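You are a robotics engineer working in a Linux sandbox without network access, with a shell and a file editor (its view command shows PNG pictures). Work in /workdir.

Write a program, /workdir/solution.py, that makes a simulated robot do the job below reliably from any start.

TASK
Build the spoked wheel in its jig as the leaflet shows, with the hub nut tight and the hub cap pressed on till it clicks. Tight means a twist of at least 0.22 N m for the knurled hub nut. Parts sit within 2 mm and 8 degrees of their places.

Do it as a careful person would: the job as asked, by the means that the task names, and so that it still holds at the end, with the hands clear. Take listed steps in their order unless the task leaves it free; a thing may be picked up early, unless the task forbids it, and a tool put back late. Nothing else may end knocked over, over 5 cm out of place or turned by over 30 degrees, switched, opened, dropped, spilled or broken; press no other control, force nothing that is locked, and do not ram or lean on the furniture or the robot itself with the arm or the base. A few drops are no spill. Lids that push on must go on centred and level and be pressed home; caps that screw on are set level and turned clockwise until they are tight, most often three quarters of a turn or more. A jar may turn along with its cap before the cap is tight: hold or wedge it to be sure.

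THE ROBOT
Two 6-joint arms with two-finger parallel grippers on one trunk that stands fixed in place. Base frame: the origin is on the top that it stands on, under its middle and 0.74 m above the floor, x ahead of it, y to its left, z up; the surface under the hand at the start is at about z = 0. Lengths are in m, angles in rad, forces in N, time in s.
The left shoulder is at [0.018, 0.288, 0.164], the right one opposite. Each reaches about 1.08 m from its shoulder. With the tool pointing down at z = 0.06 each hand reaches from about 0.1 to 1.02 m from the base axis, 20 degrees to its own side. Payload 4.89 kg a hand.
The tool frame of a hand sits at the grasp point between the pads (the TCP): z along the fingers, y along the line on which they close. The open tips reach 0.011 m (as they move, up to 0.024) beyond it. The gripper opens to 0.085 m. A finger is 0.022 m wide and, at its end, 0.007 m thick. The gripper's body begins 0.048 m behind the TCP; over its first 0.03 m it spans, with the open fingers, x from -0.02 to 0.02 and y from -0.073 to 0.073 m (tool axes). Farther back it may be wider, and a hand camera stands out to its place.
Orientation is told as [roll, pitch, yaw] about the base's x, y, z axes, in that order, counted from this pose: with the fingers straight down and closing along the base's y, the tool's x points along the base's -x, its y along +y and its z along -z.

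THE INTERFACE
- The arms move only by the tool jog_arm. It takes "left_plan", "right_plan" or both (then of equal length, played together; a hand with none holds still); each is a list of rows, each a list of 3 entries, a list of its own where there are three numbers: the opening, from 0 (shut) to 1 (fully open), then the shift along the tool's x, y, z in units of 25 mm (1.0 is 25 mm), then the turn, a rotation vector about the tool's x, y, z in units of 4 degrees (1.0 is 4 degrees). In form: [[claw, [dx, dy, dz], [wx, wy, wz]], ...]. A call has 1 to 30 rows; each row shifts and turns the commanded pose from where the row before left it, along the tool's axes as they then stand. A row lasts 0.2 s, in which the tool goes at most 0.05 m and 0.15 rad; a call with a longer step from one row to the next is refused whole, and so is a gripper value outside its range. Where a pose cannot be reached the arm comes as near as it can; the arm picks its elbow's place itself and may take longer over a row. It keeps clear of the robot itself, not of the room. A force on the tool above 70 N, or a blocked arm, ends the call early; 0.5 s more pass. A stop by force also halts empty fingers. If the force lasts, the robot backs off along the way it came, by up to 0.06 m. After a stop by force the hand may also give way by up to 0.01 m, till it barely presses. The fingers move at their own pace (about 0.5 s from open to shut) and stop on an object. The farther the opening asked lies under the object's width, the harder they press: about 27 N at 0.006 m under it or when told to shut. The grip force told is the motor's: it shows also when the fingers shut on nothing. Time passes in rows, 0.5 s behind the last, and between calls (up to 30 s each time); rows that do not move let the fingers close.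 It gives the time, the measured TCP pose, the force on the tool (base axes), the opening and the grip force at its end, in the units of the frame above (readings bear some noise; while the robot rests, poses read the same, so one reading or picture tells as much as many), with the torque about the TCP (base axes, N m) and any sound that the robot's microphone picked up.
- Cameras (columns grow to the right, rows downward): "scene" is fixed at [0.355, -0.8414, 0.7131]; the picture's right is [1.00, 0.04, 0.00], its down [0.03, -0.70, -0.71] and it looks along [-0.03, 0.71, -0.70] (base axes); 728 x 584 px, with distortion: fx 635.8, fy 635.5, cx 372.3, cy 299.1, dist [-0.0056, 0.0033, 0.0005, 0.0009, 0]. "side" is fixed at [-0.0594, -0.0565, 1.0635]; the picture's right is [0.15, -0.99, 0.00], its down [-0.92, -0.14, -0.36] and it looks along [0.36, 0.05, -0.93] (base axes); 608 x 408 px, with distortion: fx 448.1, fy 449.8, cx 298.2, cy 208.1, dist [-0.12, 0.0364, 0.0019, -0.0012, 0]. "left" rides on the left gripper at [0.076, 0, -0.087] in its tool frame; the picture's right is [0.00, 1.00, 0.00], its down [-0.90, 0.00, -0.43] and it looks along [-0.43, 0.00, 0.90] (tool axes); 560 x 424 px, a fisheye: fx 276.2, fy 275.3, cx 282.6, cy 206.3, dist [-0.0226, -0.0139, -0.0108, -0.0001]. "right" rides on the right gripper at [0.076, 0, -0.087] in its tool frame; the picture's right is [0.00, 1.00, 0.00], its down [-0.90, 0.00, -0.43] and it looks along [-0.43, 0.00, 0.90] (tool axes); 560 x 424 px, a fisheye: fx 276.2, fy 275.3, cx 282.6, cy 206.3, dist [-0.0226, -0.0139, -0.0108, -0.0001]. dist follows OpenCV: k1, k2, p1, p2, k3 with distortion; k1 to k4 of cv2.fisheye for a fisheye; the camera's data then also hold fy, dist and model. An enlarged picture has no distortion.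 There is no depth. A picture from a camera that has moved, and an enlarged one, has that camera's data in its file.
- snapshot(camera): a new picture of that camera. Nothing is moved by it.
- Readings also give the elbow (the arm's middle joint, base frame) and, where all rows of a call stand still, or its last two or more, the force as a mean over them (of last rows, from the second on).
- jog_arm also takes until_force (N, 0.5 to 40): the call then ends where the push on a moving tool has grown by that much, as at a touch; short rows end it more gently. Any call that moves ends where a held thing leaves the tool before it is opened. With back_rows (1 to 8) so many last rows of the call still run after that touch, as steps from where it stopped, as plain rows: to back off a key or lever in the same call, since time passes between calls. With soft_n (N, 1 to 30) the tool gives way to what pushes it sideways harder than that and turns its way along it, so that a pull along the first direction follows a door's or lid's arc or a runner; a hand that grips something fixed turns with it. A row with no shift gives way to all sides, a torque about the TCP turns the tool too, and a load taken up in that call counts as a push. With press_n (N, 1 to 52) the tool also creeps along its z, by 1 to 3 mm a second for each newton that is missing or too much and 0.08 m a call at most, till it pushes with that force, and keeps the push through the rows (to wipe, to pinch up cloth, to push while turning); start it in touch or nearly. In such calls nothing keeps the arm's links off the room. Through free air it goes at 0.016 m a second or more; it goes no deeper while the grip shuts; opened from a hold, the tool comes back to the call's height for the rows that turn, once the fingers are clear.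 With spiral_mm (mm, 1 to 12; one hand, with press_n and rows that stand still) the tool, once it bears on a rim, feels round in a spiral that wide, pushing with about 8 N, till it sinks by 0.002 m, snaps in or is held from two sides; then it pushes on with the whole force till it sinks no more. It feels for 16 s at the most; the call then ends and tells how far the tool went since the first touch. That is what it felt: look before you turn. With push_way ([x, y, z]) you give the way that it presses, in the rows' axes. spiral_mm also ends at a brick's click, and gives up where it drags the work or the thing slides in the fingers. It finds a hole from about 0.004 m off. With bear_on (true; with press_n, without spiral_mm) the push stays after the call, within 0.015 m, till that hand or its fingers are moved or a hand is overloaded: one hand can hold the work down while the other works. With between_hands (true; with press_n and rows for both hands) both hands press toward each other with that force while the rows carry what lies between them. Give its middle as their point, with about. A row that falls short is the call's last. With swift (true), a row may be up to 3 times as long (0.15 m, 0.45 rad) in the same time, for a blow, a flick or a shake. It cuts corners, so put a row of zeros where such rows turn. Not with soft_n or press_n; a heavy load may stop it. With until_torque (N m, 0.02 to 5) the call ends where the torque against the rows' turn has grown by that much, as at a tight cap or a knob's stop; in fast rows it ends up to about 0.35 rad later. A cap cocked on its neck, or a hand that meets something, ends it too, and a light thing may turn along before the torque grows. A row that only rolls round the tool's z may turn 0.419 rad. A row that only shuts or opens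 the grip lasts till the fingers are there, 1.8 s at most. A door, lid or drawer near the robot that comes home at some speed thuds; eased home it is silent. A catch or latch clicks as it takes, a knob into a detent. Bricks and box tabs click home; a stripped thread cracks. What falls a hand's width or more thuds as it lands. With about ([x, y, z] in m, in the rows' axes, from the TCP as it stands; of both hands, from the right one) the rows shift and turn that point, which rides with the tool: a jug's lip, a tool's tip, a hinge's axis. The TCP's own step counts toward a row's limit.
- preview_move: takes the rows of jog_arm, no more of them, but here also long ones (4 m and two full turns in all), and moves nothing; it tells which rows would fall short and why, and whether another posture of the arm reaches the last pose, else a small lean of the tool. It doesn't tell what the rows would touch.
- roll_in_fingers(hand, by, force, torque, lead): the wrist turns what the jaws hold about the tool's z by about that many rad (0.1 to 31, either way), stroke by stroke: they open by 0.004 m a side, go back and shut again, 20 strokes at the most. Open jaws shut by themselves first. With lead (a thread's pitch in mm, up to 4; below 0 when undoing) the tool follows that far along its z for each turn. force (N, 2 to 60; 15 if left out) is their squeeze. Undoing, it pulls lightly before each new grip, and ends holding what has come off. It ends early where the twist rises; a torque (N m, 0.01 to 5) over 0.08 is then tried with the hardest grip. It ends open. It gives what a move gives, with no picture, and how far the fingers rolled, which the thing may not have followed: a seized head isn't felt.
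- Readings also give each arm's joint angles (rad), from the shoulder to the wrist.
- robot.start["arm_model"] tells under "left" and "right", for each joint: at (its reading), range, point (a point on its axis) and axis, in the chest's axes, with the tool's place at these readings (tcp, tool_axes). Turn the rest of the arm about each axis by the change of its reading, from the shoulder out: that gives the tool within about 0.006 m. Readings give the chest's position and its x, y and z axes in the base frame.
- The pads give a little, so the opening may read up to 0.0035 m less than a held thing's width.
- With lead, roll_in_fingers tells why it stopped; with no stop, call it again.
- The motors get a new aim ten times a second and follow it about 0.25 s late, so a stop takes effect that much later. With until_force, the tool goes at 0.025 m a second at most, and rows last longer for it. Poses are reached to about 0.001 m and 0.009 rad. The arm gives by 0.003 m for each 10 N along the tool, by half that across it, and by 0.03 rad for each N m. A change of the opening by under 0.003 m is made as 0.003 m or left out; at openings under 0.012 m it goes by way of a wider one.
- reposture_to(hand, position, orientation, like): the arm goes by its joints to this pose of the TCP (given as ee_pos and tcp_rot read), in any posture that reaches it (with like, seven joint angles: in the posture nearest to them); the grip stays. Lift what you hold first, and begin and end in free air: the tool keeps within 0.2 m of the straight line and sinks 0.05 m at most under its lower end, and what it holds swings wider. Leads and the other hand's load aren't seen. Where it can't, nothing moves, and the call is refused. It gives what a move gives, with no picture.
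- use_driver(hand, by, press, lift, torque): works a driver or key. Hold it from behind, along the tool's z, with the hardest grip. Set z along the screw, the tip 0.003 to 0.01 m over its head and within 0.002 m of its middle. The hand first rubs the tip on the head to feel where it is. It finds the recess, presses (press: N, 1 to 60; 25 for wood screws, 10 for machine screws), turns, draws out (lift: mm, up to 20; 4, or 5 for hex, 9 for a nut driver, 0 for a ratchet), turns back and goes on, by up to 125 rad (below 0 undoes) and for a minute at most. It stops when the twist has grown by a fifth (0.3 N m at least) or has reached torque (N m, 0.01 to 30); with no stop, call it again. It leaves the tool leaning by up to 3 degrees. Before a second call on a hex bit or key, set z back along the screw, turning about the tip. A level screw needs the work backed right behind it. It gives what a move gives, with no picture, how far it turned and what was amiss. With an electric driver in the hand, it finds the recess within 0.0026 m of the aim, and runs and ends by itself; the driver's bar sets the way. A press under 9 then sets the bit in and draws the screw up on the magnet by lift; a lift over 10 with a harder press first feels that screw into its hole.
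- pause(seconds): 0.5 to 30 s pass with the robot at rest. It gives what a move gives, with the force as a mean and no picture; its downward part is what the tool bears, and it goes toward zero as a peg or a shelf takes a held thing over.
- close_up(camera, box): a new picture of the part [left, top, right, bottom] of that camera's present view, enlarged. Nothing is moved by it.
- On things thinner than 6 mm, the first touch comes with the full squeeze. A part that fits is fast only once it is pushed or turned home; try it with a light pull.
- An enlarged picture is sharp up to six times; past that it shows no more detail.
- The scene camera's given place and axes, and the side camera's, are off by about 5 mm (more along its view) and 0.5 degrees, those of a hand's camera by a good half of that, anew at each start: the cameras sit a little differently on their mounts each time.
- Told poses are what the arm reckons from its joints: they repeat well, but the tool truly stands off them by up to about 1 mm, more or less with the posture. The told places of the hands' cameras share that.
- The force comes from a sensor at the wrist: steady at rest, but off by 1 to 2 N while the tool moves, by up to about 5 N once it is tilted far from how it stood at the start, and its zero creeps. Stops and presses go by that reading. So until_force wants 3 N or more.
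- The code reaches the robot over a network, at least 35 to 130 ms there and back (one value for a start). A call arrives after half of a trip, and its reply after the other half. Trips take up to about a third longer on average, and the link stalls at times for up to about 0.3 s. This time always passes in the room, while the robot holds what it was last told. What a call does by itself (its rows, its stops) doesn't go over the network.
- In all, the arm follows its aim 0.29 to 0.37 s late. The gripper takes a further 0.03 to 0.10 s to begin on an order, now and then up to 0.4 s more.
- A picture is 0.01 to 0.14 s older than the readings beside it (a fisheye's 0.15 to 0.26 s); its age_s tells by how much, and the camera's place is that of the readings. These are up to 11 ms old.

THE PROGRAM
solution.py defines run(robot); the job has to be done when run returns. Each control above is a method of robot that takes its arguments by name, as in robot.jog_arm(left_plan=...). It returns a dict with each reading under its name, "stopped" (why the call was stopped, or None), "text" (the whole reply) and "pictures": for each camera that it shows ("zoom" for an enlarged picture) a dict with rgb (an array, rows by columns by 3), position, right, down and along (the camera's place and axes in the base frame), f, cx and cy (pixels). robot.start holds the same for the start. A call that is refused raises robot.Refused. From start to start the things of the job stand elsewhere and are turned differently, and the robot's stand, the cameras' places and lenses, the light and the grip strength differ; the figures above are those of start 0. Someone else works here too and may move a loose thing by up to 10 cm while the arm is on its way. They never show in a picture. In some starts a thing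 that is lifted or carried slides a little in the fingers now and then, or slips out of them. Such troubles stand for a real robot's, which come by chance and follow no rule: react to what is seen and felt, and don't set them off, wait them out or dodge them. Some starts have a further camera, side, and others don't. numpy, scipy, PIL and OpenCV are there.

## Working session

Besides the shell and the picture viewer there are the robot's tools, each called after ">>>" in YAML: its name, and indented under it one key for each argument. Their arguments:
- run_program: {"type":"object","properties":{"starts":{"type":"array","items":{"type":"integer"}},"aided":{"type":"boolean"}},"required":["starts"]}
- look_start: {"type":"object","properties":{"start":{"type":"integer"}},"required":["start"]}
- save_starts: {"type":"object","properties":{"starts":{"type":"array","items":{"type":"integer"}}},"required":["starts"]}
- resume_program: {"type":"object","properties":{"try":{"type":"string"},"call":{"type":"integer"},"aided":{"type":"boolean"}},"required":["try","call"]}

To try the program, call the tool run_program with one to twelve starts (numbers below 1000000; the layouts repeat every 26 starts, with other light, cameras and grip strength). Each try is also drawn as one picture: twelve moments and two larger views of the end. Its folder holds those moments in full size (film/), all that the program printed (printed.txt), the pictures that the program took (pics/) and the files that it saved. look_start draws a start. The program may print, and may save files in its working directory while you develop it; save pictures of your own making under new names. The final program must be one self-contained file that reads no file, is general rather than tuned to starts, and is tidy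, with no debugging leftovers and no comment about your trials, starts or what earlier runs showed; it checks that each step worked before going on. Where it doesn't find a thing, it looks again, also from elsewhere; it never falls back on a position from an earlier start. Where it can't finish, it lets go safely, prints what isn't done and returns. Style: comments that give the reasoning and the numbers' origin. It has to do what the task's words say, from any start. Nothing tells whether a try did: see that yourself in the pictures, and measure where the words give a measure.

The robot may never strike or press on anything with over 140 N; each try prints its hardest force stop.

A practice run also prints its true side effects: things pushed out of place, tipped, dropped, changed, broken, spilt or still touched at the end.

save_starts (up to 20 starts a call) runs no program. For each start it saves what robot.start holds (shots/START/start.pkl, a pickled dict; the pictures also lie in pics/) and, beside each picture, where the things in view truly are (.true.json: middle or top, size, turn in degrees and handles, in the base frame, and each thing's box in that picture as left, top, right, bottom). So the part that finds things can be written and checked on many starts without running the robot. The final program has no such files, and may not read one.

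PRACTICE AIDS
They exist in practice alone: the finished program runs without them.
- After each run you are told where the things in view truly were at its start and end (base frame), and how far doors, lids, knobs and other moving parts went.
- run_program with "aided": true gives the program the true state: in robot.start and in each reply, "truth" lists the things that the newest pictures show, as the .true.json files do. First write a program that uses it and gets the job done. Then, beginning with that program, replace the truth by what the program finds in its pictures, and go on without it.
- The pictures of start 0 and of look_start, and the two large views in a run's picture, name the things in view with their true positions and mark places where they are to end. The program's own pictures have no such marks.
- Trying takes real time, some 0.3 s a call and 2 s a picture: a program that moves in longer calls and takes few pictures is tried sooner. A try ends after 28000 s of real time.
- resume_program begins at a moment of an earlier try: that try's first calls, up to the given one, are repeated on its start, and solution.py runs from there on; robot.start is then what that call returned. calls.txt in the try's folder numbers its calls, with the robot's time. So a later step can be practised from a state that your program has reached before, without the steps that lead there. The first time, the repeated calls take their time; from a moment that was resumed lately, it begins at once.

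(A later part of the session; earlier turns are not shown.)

```bash
cd /workdir && ls . src dev && wc -l src/* && cat build.sh && cat src/10* src/20* src/25*
```

```text
.:
build.sh
dev
pics
runs
shots
solution.py
src
start0
view

dev:
arm0.py
col.py
common.py
drops.py
ed.py
inhand.pkl
layouts.py
lsshots.py
m2.py
m3.py
m4.py
m_jig.py
m_parts.py
measure.py
mosaic.py
nuttest.py
old
p1.py
p2.py
p3.py
p4.py
p5.py
p6.py
sheet.py
show.py
sv.py
t1.py
t10.py
t11.py
t12.py
t13.py
t2.py
t3.py
t4.py
t5.py
t6.py
t7.py
t8.py
t9.py
tr.sh
trace.py
tri.py
x0.py
x1.py

src:
10_geometry.py
20_shape.py
25_models.py
27_kinds.py
30_view.py
35_match.py
40_kinematics.py
50_bench.py
60_arm.py
70_grasp.py
80_job.py
   73 src/10_geometry.py
  107 src/20_shape.py
  136 src/25_models.py
   74 src/27_kinds.py
  149 src/30_view.py
  127 src/35_match.py
  150 src/40_kinematics.py
  247 src/50_bench.py
  142 src/60_arm.py
  105 src/70_grasp.py
  534 src/80_job.py
 1844 total
#!/bin/bash
cd /workdir; cat src/[1-9]*.py > solution.py; for f in "$@"; do cat dev/$f.py >> solution.py; done; python3 -c "import ast;ast.parse(open('solution.py').read())"; python3 -m pyflakes solution.py 2>/dev/null | head; wc -l solution.py
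from contextlib import suppress
from copy import copy
from dataclasses import dataclass, replace
from functools import cached_property
from itertools import cycle, product

import cv2
import numpy as np
from scipy.spatial.transform import Rotation

MM = 0.001
UP = np.array([0.0, 0.0, 1.0])


# --------------------------------------------------------------------------
# Poses are 4 x 4 matrices; lengths are in metres unless a name says mm.
# --------------------------------------------------------------------------

def pose(p=(0, 0, 0), R=np.eye(3)):
    T = np.eye(4)
    T[:3, :3], T[:3, 3] = R, p
    return T


def turn(x=0.0, y=0.0, z=0.0):
    return pose(R=cv2.Rodrigues(np.array([x, y, z], float))[0])


def shift(x=0.0, y=0.0, z=0.0):
    return pose((x, y, z))


def nudge(v):
    """The pose of a shift v[:3] and a rotation vector v[3:]."""
    return shift(*v[:3]) @ turn(*v[3:6])


def turned_about(point, *rotation):
    return shift(*point) @ turn(*rotation) @ shift(*-point)


def inv(T):
    return pose(-T[:3, :3].T @ T[:3, 3], T[:3, :3].T)


def apply(T, points):
    return np.asarray(points, float) @ T[:3, :3].T + T[:3, 3]


def rotvec(T):
    return Rotation.from_matrix(T[:3, :3]).as_rotvec()


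def yaw_of(T):
    return np.arctan2(T[1, 0], T[0, 0])


def tilt_of(T):
    return np.arccos(np.clip(T[2, 2], -1, 1))


def wrap(angle, period=2 * np.pi):
    return (angle + period / 2) % period - period / 2


def norm(v):
    return np.linalg.norm(v, axis=-1)


def unit(v):
    return v / np.maximum(norm(v), 1e-12)[..., None]


# --------------------------------------------------------------------------
# Wire models
# --------------------------------------------------------------------------

class Shape:
    """A thing's edges, to be matched with pictures, and its solids, which hide edges.

    The builders take millimetres; z is the thing's own axis, z = 0 its foot.
    """

    def __init__(self):
        # One row per edge sample: point, direction, and the normal of the face
        # that has to look at the camera for the edge to show (or zero).
        self.edges = np.zeros((0, 3, 3))
        self.tubes, self.boxes, self.limbs = [], [], []

    def _add(self, points, directions, facing=(0, 0, 0)):
        rows = np.stack(np.broadcast_arrays(points * MM, unit(directions), facing), axis=1)
        self.edges = np.concatenate([self.edges, rows])

    def line(self, a, b, n, spin=0.0, facing=(0, 0, 0)):
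        a, b, facing = apply(turn(z=spin), [a, b, facing])
        self._add(a + (np.arange(n)[:, None] + 0.5) / n * (b - a), b - a, facing)

    def circle(self, r, z, n, at=(0, 0), arc=(0, 2 * np.pi), brow=None):
        """With `brow`, a soft edge above a wall that leans in by so much: it shows only as a skyline."""
        a = arc[0] + (np.arange(n) + 0.5) / n * (arc[1] - arc[0])
        c, s = np.cos(a), np.sin(a)
        self._add(np.c_[at[0] + r * c, at[1] + r * s, z + 0 * a], np.c_[-s, c, 0 * a],
                  (0, 0, 0) if brow is None else -np.c_[c, s, brow + 0 * a])

    def tube(self, inner, outer, z0, z1, at=(0, 0), outline=0):
        """A round solid; `outline` samples on either side follow its silhouette."""
        self.tubes.append(np.array([*at, inner, outer, z0, z1]) * MM)
        for k in range(outline):
            self.limbs.append(np.array([*at, z0 + (k + 0.5) / outline * (z1 - z0), outer]) * MM)

    def box(self, low, high, spin=0.0):
        self.boxes.append((np.array(low) * MM, np.array(high) * MM, turn(z=-spin)))

    @cached_property
    def middle(self):
        return (self.edges[:, 0].min(0) + self.edges[:, 0].max(0)) / 2

    @cached_property
    def corners(self):
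        """Points round the rims of all solids: whichever way the thing lies, it rests on some of them."""
        a = np.arange(16) * np.pi / 8
        points = [np.c_[x + r * np.cos(a), y + r * np.sin(a), z + 0 * a] for x, y, _, r, *ends in self.tubes for z in ends]
        points += [apply(inv(back), list(product(*zip(low, high)))) for low, high, back in self.boxes]
        return np.concatenate(points)

    @cached_property
    def radius(self):
        return norm(self.corners - self.middle).max()

    @cached_property
    def core(self):
        """Points that fill its solids."""
        ticks = np.arange(-15, 16) * 3 * MM
        points = self.middle + np.array(list(product(ticks, repeat=3)))
        return points[self.distance(points) < -MM]

    def seen_from(self, eye):
        """Points and directions of all edges and silhouettes, and which of them face the eye."""
        points, directions, facing = self.edges.transpose(1, 0, 2)
        rows = [(points, directions, ((eye - points) * facing).sum(1) >= 0)]
        if self.limbs:
            limbs = np.array(self.limbs)
            towards = eye[:2] - limbs[:, :2]
            half = np.arccos(np.minimum(limbs[:, 3] / np.maximum(norm(towards), 1e-9), 1))
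            for side in (-1, 1):
                a = np.arctan2(towards[:, 1], towards[:, 0]) + side * half
                rows.append((limbs[:, :3] + limbs[:, 3:] * np.c_[np.cos(a), np.sin(a), 0 * a],
                             np.tile(UP, (len(a), 1)), half > 0.3))
        return [np.concatenate(column) for column in zip(*rows)]

    def hides(self, points, eye, grow=-0.15 * MM):
        """Which of the points lie behind a solid, made thicker by `grow`, as the eye sees it."""
        ray = eye - points
        ray = np.where(np.abs(ray) < 1e-9, 1e-9, ray)
        hidden = np.zeros(len(points), bool)
        for x, y, inner, outer, z0, z1 in self.tubes:
            ta, tb = (z0 - grow - points[:, 2]) / ray[:, 2], (z1 + grow - points[:, 2]) / ray[:, 2]
            t0, t1 = np.maximum(np.minimum(ta, tb), 0), np.minimum(np.maximum(ta, tb), 1)
            p, d = points[:, :2] - (x, y), ray[:, :2]
            nearest = np.minimum(np.maximum(-(p * d).sum(1) / (d * d).sum(1), t0), t1)
            near, first, last = (norm(p + t[:, None] * d) for t in (nearest, t0, t1))
            hidden |= (t1 > t0) & (near < outer + grow) & (np.maximum(first, last) > inner - grow)
        for low, high, back in self.boxes:
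            p, d = apply(back, points), apply(back, ray) + 1e-12
            ta, tb = (low - grow - p) / d, (high + grow - p) / d
            hidden |= np.maximum(np.minimum(ta, tb).max(1), 0) < np.minimum(np.maximum(ta, tb).min(1), 1)
        return hidden

    def distance(self, points):
        """How far the points lie from the nearest solid; below zero inside one."""
        gaps = []
        for x, y, inner, outer, z0, z1 in self.tubes:
            r, z = norm(points[:, :2] - (x, y)), points[:, 2]
            gaps.append(np.c_[np.maximum(r - outer, inner - r if inner else -outer), np.maximum(z0 - z, z - z1)])
        for low, high, back in self.boxes:
            p = apply(back, points)
            gaps.append(np.maximum(low - p, p - high))
        return np.min([norm(np.maximum(g, 0)) + np.minimum(g.max(1), 0) for g in gaps], axis=0)


# The sizes below were measured by fitting these same models to close-ups from
# several sides; they are good to about 0.2 mm. In the hub, the ring and the rim,
# x points along a slot or at a low pin.

FIFTH = 2 * np.pi / 5
PIN_CIRCLE = 96.15 * MM
BOARD_TOP, RIM_TOP, RIM_RADIUS = 14.5 * MM, 58.6 * MM, 108.4 * MM
RACK_TOP = 20 * MM


def board_shape():
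    s = Shape()
    s.box((-129.7, -129.7, 0), (129.7, 129.7, 14.5))
    for k in range(4):
        s.box((110.5, -13, 14.5), (132, 13, 38), (k + 0.5) * np.pi / 2)     # the stops round the rim
    return s


def pin_shape():
    s = Shape()
    s.tube(0, 7.0, 14.5, 23.7, outline=4)
    s.circle(7.0, 14.5, 24)
    s.circle(5.5, 25.7, 30)
    return s


def rim_shape(samples):
    s = Shape()
    s.tube(106.95, 109.9, 14.5, 58.6)
    s.tube(86.87, 106.95, 23, 26.4)
    for r, z in ((109.9, 58.6), (106.95, 58.6), (86.87, 26.4)):
        s.circle(r, z, samples)
    for k in range(10):
        a = k * FIFTH / 2
        at = PIN_CIRCLE / MM * np.array([np.cos(a), np.sin(a)])
        foot, tip = (43.2, 51.9) if k % 2 else (26.4, 35.4)
        s.tube(0, 2.5, foot, tip - 2.5, at, outline=3)
        s.circle(1.5, tip, 12, at)
        if k % 2:       # the high pins stand on blocks
            s.box((87.2, -8.85, 26.4), (106.95, 8.85, foot), a)
            s.line((87.2, -8.85, foot), (87.2, 8.85, foot), 8, a)
            for y in (-8.85, 8.85):
                s.line((87.2, y, foot), (106, y, foot), 8, a)
    return s


def leaflet_shape():
    """A card that leans back from its foot at x = 0; a stair of boxes fills the room under it."""
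    s = Shape()
    for k in range(14):
        s.box((k * 190 / 14, -210, 0), (193, 210, (k + 0.7) * 265 / 14))
    return s


def slotted_shape(bore):
    s = Shape()
    s.tube(bore, 28, 0, 11.5, outline=3)
    s.circle(28, 0, 60)
    s.circle(28, 11.5, 60)
    gap = np.arcsin(6.7 / 27.5)
    for k in range(5):
        a = k * FIFTH
        s.circle(27.5, 16.5, 10, arc=(a + gap, a + FIFTH - gap))
        for x0, x1, half in ((14.5, 19, 2.5), (19, 26.5, 6), (23.5, 25.5, 9.5)):
            s.box((x0, -half, 11.5), (x1, half, 16.5), a + FIFTH / 2)
        for side in (-1, 1):
            s.line((14.5, side * 6.7, 16.5), (26, side * 6.7, 16.5), 7, a)
            s.line((14.5, side * 5.45, 12), (26, side * 5.45, 12), 7, a, facing=(0, -side, 0))
    return s


def hub_shape():
    s = slotted_shape(0)
    s.tube(0, 13, 12, 48.5, outline=12)
    s.tube(7.45, 11, 49.5, 61.5, outline=5)
    for r, z, n in ((13, 41.5, 24), (11, 49.5, 24), (11, 61.5, 40), (7.45, 61.5, 40)):
        s.circle(r, z, n)
    return s


def ring_shape():
    s = slotted_shape(13.45)
    s.circle(13.45, 0, 40)
    s.circle(13.45, 11.5, 40)
    return s


def washer_shape(bore, r, height):
    s = Shape()
    s.tube(bore, r, 0, height, outline=2)
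    for z in (0, height):
        s.circle(r, z, 67)
        s.circle(bore, z, 50)
    return s


def bush_shape():
    s = Shape()
    s.tube(0, 7.1, 0, 28, outline=12)
    s.tube(4.95, 10.5, 28, 36, outline=4)
    for r, z, n in ((6.75, 0, 24), (4.95, 0, 16), (10.5, 28, 36), (10.5, 36, 40), (4.95, 36, 24)):
        s.circle(r, z, n)
    return s


def cap_shape():
    s = Shape()
    s.tube(0, 16.5, 0, 3)
    s.tube(0, 15.55, 3, 16.3, outline=6)
    s.tube(0, 13, 16.3, 20.6)
    s.tube(0, 4, 20.6, 22.5)
    for r, z in ((11.5, 0), (16.5, 0), (16.5, 3), (15.55, 3)):
        s.circle(r, z, 44)
    s.circle(15.55, 16.3, 56, brow=0.0)
    s.circle(13, 20.6, 48, brow=0.6)
    return s


def spoke_shape():
    """The eye is at the origin and the plain end at -x."""
    s = Shape()
    s.box((-80.8, -4.95, 0), (-3.3, 4.95, 4))
    s.box((-7.8, -7.95, 0), (8.75, 7.95, 4))
    half = [(-80.8, 4.95), (-19.7, 4.95), (-7.8, 7.95), (8.75, 7.95)]
    corners = np.array(half + [(x, -y) for x, y in half[::-1]])
    for z, up in ((0, -1), (4, 1)):
        s.circle(3.3, z, 18)
        for a, b in zip(corners, np.roll(corners, -1, axis=0)):
            s.line((*a, z), (*b, z), max(7, int(norm(b - a) / 3)), facing=(0, 0, up))
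    return s


BOARD, PIN, LEAFLET = board_shape(), pin_shape(), leaflet_shape()
RIM, RIM_PINS = rim_shape(110), rim_shape(0)
```

```bash
cd /workdir && cat src/27* src/30* src/35*
```

```text
@dataclass(eq=False)
class Kind:
    """A kind of part: how it looks, how it is held and how it goes on."""
    name: str
    shape: Shape
    material: str
    width: float            # between the pads
    grips: tuple            # points to hold it by (mm), the best first
    depth: float            # how far the fingertips pass such a point
    entry: float            # how far over its seat it first meets what guides it
    tilts: tuple = (0,)     # the ways it can lie, in degrees from upright
    period: float = 0.0     # the turn after which it looks the same; 0 if it is round
    count: int = 1
    spare_grips: tuple = ()     # (point, width) in mm: good for getting it out of a tight place, not for setting it in

    def resting(self, tilt):
        """Its pose when it lies at this tilt with its middle over the origin."""
        tilted = turn(y=tilt) @ shift(*-self.shape.middle)
        return shift(z=-apply(tilted, self.shape.corners)[:, 2].min()) @ tilted

    def spins(self, tilt, blur):
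        """Turns about the vertical, close enough together that no edge jumps by over twice the blur."""
        period = self.period if abs(np.sin(tilt)) < 0.1 else 2 * np.pi
        return np.linspace(0, period, 1 + int(period * self.shape.radius / (2 * blur)), endpoint=False)

    def attitudes(self, blur):
        """Poses, with its middle at the origin, for every way that it may lie propped on other things."""
        step = 2 * blur / self.shape.radius if self is SPOKE else 0.25
        if self is SPOKE:       # one end on the rim's top and one on the table make 0.7 rad
            turns = product(np.arange(0, 2 * np.pi, step), np.linspace(-0.6, 0.6, 7))
        else:                   # a washer looks the same either way up
            most = np.pi if self.tilts[1:] else np.pi / 2
            turns = [(spin, tilt) for tilt in np.linspace(0, most, 2 + int(most / step))
                     for spin in np.linspace(0, 2 * np.pi, 1 + int(2 * np.pi * np.sin(tilt) / step), endpoint=False)]
        return [turn(z=spin) @ turn(y=tilt) @ shift(*-self.shape.middle) for spin, tilt in turns]


# The grips keep the fingertips off whatever is already built round the part's seat.
HUB = Kind("hub", hub_shape(), "steel", 26 * MM, ((0, 0, 38),), 6 * MM, 11 * MM, (0, 90, 110), FIFTH)
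SPOKE = Kind("spoke", spoke_shape(), "steel", 10 * MM, ((-36, 0, 2), (-31, 0, 2), (-50, 0, 2)), 6 * MM, 9 * MM,
             period=2 * np.pi, count=10, spare_grips=(((-63, 0, 2), 10), ((-76, 0, 2), 10), ((4, 0, 2), 16)))
RING = Kind("ring", ring_shape(), "steel", 56 * MM, ((0, 0, 7),), 5 * MM, 45.5 * MM, (0, 180, 90), FIFTH)
COVER = Kind("cover", washer_shape(13.55, 28, 9), "steel", 55.5 * MM, ((0, 0, 5),), 3.5 * MM, 29 * MM)
NUT = Kind("nut", washer_shape(13.4, 20.8, 11), "brass", 41.6 * MM, ((0, 0, 6),), 3.5 * MM, 15 * MM)
BUSH = Kind("bush", bush_shape(), "bronze", 21 * MM, ((0, 0, 32),), 3 * MM, 28 * MM, (0, 83, 180))
CAP = Kind("cap", cap_shape(), "brass", 31 * MM, ((0, 0, 10),), 5 * MM, 14 * MM, (0, 180, 93))
KINDS = (HUB, RING, COVER, NUT, CAP, BUSH, SPOKE)      # of look-alikes, the one with more detail comes first


@dataclass(eq=False)
class Part:
    kind: Kind
    place: np.ndarray
    built: bool = False

    @property
    def middle(self):
        return apply(self.place, self.kind.shape.middle)

    @property
    def foot(self):
        return apply(self.place, self.kind.shape.corners)[:, 2].min()

    def laid_on(self, floor):
        """The pose in which it comes to rest on a level surface of this height, from just over it."""
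        tilt = min(np.radians(self.kind.tilts), key=lambda t: abs(t - tilt_of(self.place)))
        about = unit(np.cross(UP, self.place[:3, 2]))
        level_part = Part(self.kind, turned_about(self.middle, *about * (tilt - tilt_of(self.place))) @ self.place)
        return shift(z=floor - level_part.foot) @ level_part.place

    def rests_on(self, *floors):
        return any(np.allclose(self.laid_on(floor), self.place, atol=0.1 * MM) for floor in floors)


# --------------------------------------------------------------------------
# Pictures, and fitting wire models to them
# --------------------------------------------------------------------------

# log(green / red) and log(blue / green) of each material, measured after
# balancing the picture on the grey gripper. They vary by about 0.04 with the light.
TINTS = {"mat": (0.21, -0.15), "table": (0.075, 0.11), "steel": (-0.015, 0.0), "wood": (-0.17, -0.25),
         "brass": (-0.13, -0.52), "bronze": (-0.35, -0.38), "paint": (-0.65, -0.15)}


class View:
    """A picture of a hand camera. `told` is the camera's pose as the robot reckons it."""

    def __init__(self, picture, told, mount_error=np.eye(4), white=(1, 1, 1), hand=()):
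        self.rgb = np.ascontiguousarray(picture["rgb"])
        self.told, self.camera, self.white = told, told @ mount_error, white
        self.focal = np.array([picture["f"], picture.get("fy", picture["f"])])
        self.centre = np.array([picture["cx"], picture["cy"]])
        self.fisheye = np.array(picture["dist"]) if picture.get("model") == "fisheye" else None
        self.hand = list(hand)      # (shape, pose) of what rides in front of the lens
        self.blank, self._nearness = np.zeros(self.rgb.shape[:2], bool), {}

    def without(self, parts):
        """This view with the known parts blanked out, so that a search doesn't find them again."""
        blank, other = np.zeros(self.blank.shape, np.uint8), copy(self)
        for part in parts:
            corners = apply(part.place, part.kind.shape.corners)
            if self.sees(corners).any():
                cv2.fillConvexPoly(blank, cv2.convexHull(np.int32(self.project(corners) + 0.5)), 1)
        other.blank, other._nearness = cv2.dilate(blank, np.ones((5, 5))) > 0, {}
        return other

    def _bend(self, angle):
        return angle * np.polyval(np.r_[self.fisheye[::-1], 1], angle ** 2)

    def pixels(self, local):
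        """Where points given in the camera's own axes fall in the picture."""
        if self.fisheye is None:
            return local[..., :2] / np.maximum(local[..., 2:], 1e-4) * self.focal + self.centre
        r = np.maximum(norm(local[..., :2]), 1e-9)
        bent = self._bend(np.minimum(np.arctan2(r, local[..., 2]), 1.3))
        return local[..., :2] * (bent / r)[..., None] * self.focal + self.centre

    def project(self, points):
        return self.pixels(apply(inv(self.camera), points))

    def scale(self, point):
        """Pixels per metre at a point."""
        return self.focal[0] / norm(point - self.camera[:3, 3])

    def shows(self, pixels, margin=3):
        inside = ((pixels > margin) & (pixels < np.array(self.rgb.shape[1::-1]) - 1 - margin)).all(-1)
        if self.fisheye is not None:    # the lens's image circle ends 1.0 rad from its axis
            inside &= norm((pixels - self.centre) / self.focal) < 0.97
        return inside

    def sees(self, points, others=(), grow=2 * MM):
        """Which of the points lie in the picture with nothing known in front of them."""
        local = apply(inv(self.camera), points)
        seen = self.shows(self.pixels(local)) & (local[:, 2] > 0.01)
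        for other, where in (*self.hand, *others):
            back = inv(where)
            seen[seen] = ~other.hides(apply(back, points[seen]), apply(back, self.camera[:3, 3]), grow)
        return seen

    def cells(self, pixels):
        """Row and column indices of pixel positions, held inside the picture."""
        index = np.clip(pixels + 0.5, 0, np.array(self.rgb.shape[1::-1]) - 1).astype(int)
        return index[..., 1], index[..., 0]

    @cached_property
    def materials(self):
        """A mask for each material. Highlights wash the tint out, so they count for the yellow metals."""
        smooth = cv2.GaussianBlur(self.rgb.astype(np.float32), (0, 0), 1.0)
        tint = np.diff(np.log((smooth + 2) / self.white), axis=-1)
        nearest = np.argmin([norm(tint - t) for t in TINTS.values()], axis=0)
        highlight = (smooth[..., 0] > 225) & (tint[..., 1] < 0.03)
        masks = {name: (nearest == k) | highlight & (name in ("brass", "bronze")) for k, name in enumerate(TINTS)}
        masks["steel"] |= smooth.min(-1) > 225
        # The walls can have the table's tint, but they are about twice as bright as the mat.
        light = smooth.mean(-1) / np.median(np.r_[smooth.mean(-1)[masks["mat"]], 80])
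        masks["bare"] = (masks["mat"] | masks["table"]) & (0.3 < light) & (light < 1.6)
        return masks

    def share(self, material, points, size):
        """How much of a patch of this size round each point shows the material."""
        side = max(1, int(size * np.median(self.scale(points)))) | 1
        tinted = np.float32(self.materials[material] & ~self.blank)
        return cv2.blur(tinted, (side, side))[self.cells(self.project(points))]

    @cached_property
    def gradient(self):
        smooth = cv2.GaussianBlur(self.rgb.astype(np.float32), (0, 0), 0.9)
        return [cv2.Scharr(smooth, -1, dx, 1 - dx, scale=1 / 32) for dx in (1, 0)]

    @cached_property
    def grain(self):
        """The slope, in grey levels a pixel, that an edge needs to stand out from the noise."""
        return float(np.clip(2.5 * np.percentile(norm(self.gradient[0]), 40), 1.2, 3.5))

    def nearness(self, blur):
        """For eight directions, how near each pixel lies to an edge with that normal (1: on it)."""
        blur = max(1, round(blur))
        if blur not in self._nearness:
            gx, gy = self.gradient
            edges = cv2.Canny((16 * gx).astype(np.int16), (16 * gy).astype(np.int16),
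                              12 * self.grain, 22 * self.grain, L2gradient=True) > 0
            edges &= ~self.blank
            way = np.arctan2(2 * (gx * gy).sum(-1), (gx * gx - gy * gy).sum(-1)) / 2
            away = [cv2.distanceTransform(np.uint8(~edges | (np.abs(wrap(way - k * np.pi / 8, np.pi)) > 0.36)),
                                          cv2.DIST_L2, 3) for k in range(8)]
            near = np.exp(-0.5 * (np.minimum(away, 99) / blur) ** 2)
            # Clutter has edges every way, so those at right angles count against a match.
            self._nearness[blur] = near - 0.3 * np.roll(near, 4, axis=0)
        return self._nearness[blur]

    def outline(self, shape, place, others=()):
        """The edge samples of a shape that this picture should show: points, pixels, normals."""
        eye = apply(inv(place), self.camera[:3, 3])
        points, directions, keep = shape.seen_from(eye)
        keep[keep] = ~shape.hides(points[keep], eye)
        keep[keep] = self.sees(apply(place, points[keep]), others, -0.15 * MM)
        points, directions = points[keep], directions[keep]
        pixels = self.project(apply(place, points))
        along = unit(self.project(apply(place, points + 0.1 * MM * directions)) - pixels)
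        return points, pixels, along[:, ::-1] * (1, -1)

    def find_edges(self, pixels, normals, reach):
        """For each sample, the offset along its normal of the likeliest edge within `reach` pixels,
        and that edge's strength (0: there is none)."""
        if not len(pixels):
            return np.zeros(0), np.zeros(0)
        steps = np.arange(-int(reach) - 2, int(reach) + 3)
        probes = (pixels[:, None] + steps[:, None] * normals[:, None]).astype(np.float32)
        gx, gy = (cv2.remap(g, probes, None, cv2.INTER_LINEAR) for g in self.gradient)
        nx, ny = normals.T[:, :, None, None]
        across = gx * nx + gy * ny
        size = norm(across)
        before, here, after = size[:, :-2], size[:, 1:-1], size[:, 2:]
        aslant = norm(gy * nx - gx * ny)[:, 1:-1]
        # An edge is a peak above the grain within 27 degrees of the model's way.
        peak = (here >= before) & (here > after) & (here > np.maximum(self.grain, 2 * aslant))
        merit = peak * np.sqrt(np.minimum(here, 25)) * np.exp(-(steps[1:-1] / (reach + 1)) ** 2)
        best = np.arange(len(pixels)), merit.argmax(1)
        curve = np.minimum(before[best] - 2 * here[best] + after[best], -1e-6)
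        offset = steps[1:-1][best[1]] + np.clip((before[best] - after[best]) / (2 * curve), -0.5, 0.5)
        return offset, here[best] * peak[best]


def grid(radius, step):
    """Level offsets that fill a disc."""
    ticks = np.arange(-int(radius / step), int(radius / step) + 1) * step
    offsets = np.stack(np.meshgrid(ticks, ticks, [0.0]), axis=-1).reshape(-1, 3)
    return offsets[norm(offsets) <= radius]


def search(views, shape, places, offsets, blur):
    """Tries each place, moved by each offset, against the edges. For each offset: best score and place."""
    scores = np.zeros((len(places), len(offsets)))
    middle = apply(places[0], shape.middle)
    for score, place in zip(scores, places):
        count = 10      # a few samples that always miss, so that a barely visible shape can't win
        for view in views:
            points, _, normals = view.outline(shape, place)
            some = np.unique(np.linspace(0, len(points), 70, endpoint=False).astype(int))[:len(points)]
            way = np.round(np.arctan2(normals[some, 1], normals[some, 0]) * 8 / np.pi).astype(int) % 8
            local = apply(inv(view.camera) @ place, points[some]) + (offsets @ view.camera[:3, :3])[:, None]
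            score += view.nearness(blur * view.scale(middle))[(way, *view.cells(view.pixels(local)))].sum(1)
            count += len(some)
        score /= count
    return scores.max(0), scores.argmax(0)


def best_of(views, shape, places, offsets, blur):
    scores, which = search(views, shape, places, offsets, blur)
    return shift(*offsets[scores.argmax()]) @ places[which[scores.argmax()]]


def fit(views, shape, place, spread, reach=2 * MM, others=(), axes=np.eye(4), mount_spread=None):
    """Moves a shape till its edges lie on the pictures' edges, which may be up to `reach` away.

    `spread` is how far the first guess may be off: three shifts along `axes` and three turns
    about them through the shape's middle. With `mount_spread`, the views' cameras move as well,
    all alike. Each round looks less far, and gives ever less weight to edges that don't agree.
    """
    pivot = pose(apply(place, shape.middle), axes[:3, :3])
    stiffness = np.diag(np.maximum(np.r_[spread, np.zeros(6) if mount_spread is None else mount_spread], 1e-7) ** -2.0)
    cameras = [view.camera for view in views]
    x = np.zeros(12)

    def placed(x):
        return pivot @ nudge(x[:6]) @ inv(pivot) @ place

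    for far in np.geomspace(max(reach * views[0].scale(pivot[:3, 3]), 2.5), 1.5, 6):
        slopes, misses, weights = [], [], []
        for view, camera in zip(views, cameras):
            points, pixels, normals = view.outline(shape, placed(x), others)
            offset, strength = view.find_edges(pixels, normals, far)
            tried = [view.pixels(apply(inv(camera @ nudge(y[6:])) @ placed(y), points)) for y in x + 1e-5 * np.eye(12)]
            slopes.append(((np.array(tried) - pixels) * normals).sum(-1).T / 1e-5)
            misses.append(offset)
            weights.append(np.minimum(strength, 6) / 6)
        slope, miss, weight = map(np.concatenate, (slopes, misses, weights))
        step = np.zeros(12)
        for k in range(6):
            # Neighbouring samples share their errors, so each counts as a tenth of a measurement.
            trust = 0.1 * weight / (1 + ((slope @ step - miss) * (1 + k / 2) / far) ** 2) ** 2
            step = np.linalg.solve(slope.T @ (slope * trust[:, None]) + stiffness,
                                   slope.T @ (trust * miss) - stiffness @ x)
        x += step
        if mount_spread is not None:
            for view, camera in zip(views, cameras):
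                view.camera = camera @ nudge(x[6:])
    return placed(x)


def support(views, shape, place, others=()):
    """The share of a shape's visible edges that the pictures bear out, within 0.4 mm or a pixel."""
    hits = count = 0
    for view in views:
        _, pixels, normals = view.outline(shape, place, others)
        near = max(0.4 * MM * view.scale(apply(place, shape.middle)), 1.0)
        offset, strength = view.find_edges(pixels, normals, near)
        hits += np.sum((strength > 0) & (np.abs(offset) < near))
        count += len(pixels)
    return hits / max(count, 50)


def tint_match(view, kind, place, others=()):
    """1 where the kind's colour fills the part's silhouette and stops there, down to 0."""
    eye, size = apply(inv(place), view.camera[:3, 3]), kind.shape.radius + 10 * MM
    across = np.linalg.svd([kind.shape.middle - eye])[2][::-1]
    beyond = 2 * (kind.shape.middle + grid(size, size / 18) @ across) - eye      # the ends of rays past the part
    inside, skin, around = (kind.shape.hides(beyond, eye, grow * MM) for grow in (-1, 3, 8))
    beyond = apply(place, beyond)
    tinted = view.materials[kind.material][view.cells(view.project(beyond))]
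    fill, spill = tinted[inside & view.sees(beyond)], tinted[around & ~skin & view.sees(beyond, others)]
    # Shade takes the tint from part of a thing, and turns some of its surroundings grey.
    excused = 0.15 if kind.material == "steel" else 0.0
    return min(1.0, fill.sum() / (0.75 * len(fill) + 1)) * min(1.0, 1 + excused - spill.sum() / (len(spill) + 20))


def merit(view, kind, place, others=()):
    """How well a picture shows a part at this place, 0 to 1. In wide pictures edges alone prove too little."""
    colour = 1.0 if view.fisheye is None else tint_match(view, kind, place, others) ** 2
    return colour * support([view], kind.shape, place, others)


def apart(shape, place, other):
    """How far the shape's farthest point moves from one place to the other."""
    return norm(apply(place, shape.corners) - apply(other, shape.corners)).max()


def level(across, spin):
    """The spread of a thing that lies on a known surface."""
    return np.array([across, across, 0, 0, 0, spin])


def locate(view, kind, guess, radius, spin, others=()):
    """Finds a lying part within `radius` and a turn of `spin` of the guess: its place and its merit."""
    size = kind.shape.radius
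    if abs(guess[2, 2]) > 0.99:
        spin = min(spin, kind.period / 2)
    finest = max(0.7 * MM, 1 / view.scale(guess[:3, 3]))
    while True:         # each round searches, four times finer, round the best of the round before
        blur = max(radius / 6, finest)
        middle, n = apply(guess, kind.shape.middle), int(np.ceil(spin * size / blur / 1.5))
        places = [turned_about(middle, 0, 0, a) @ guess for a in np.linspace(-spin, spin, 2 * n + 1)]
        guess = best_of([view], kind.shape, places, grid(radius, blur), blur)
        radius, spin = 1.5 * blur, min(spin, 2 * blur / size)
        if blur == finest:
            break
    place = fit([view], kind.shape, guess, level(2 * blur, spin), 1.5 * blur, others)
    return place, merit(view, kind, place, others)
```

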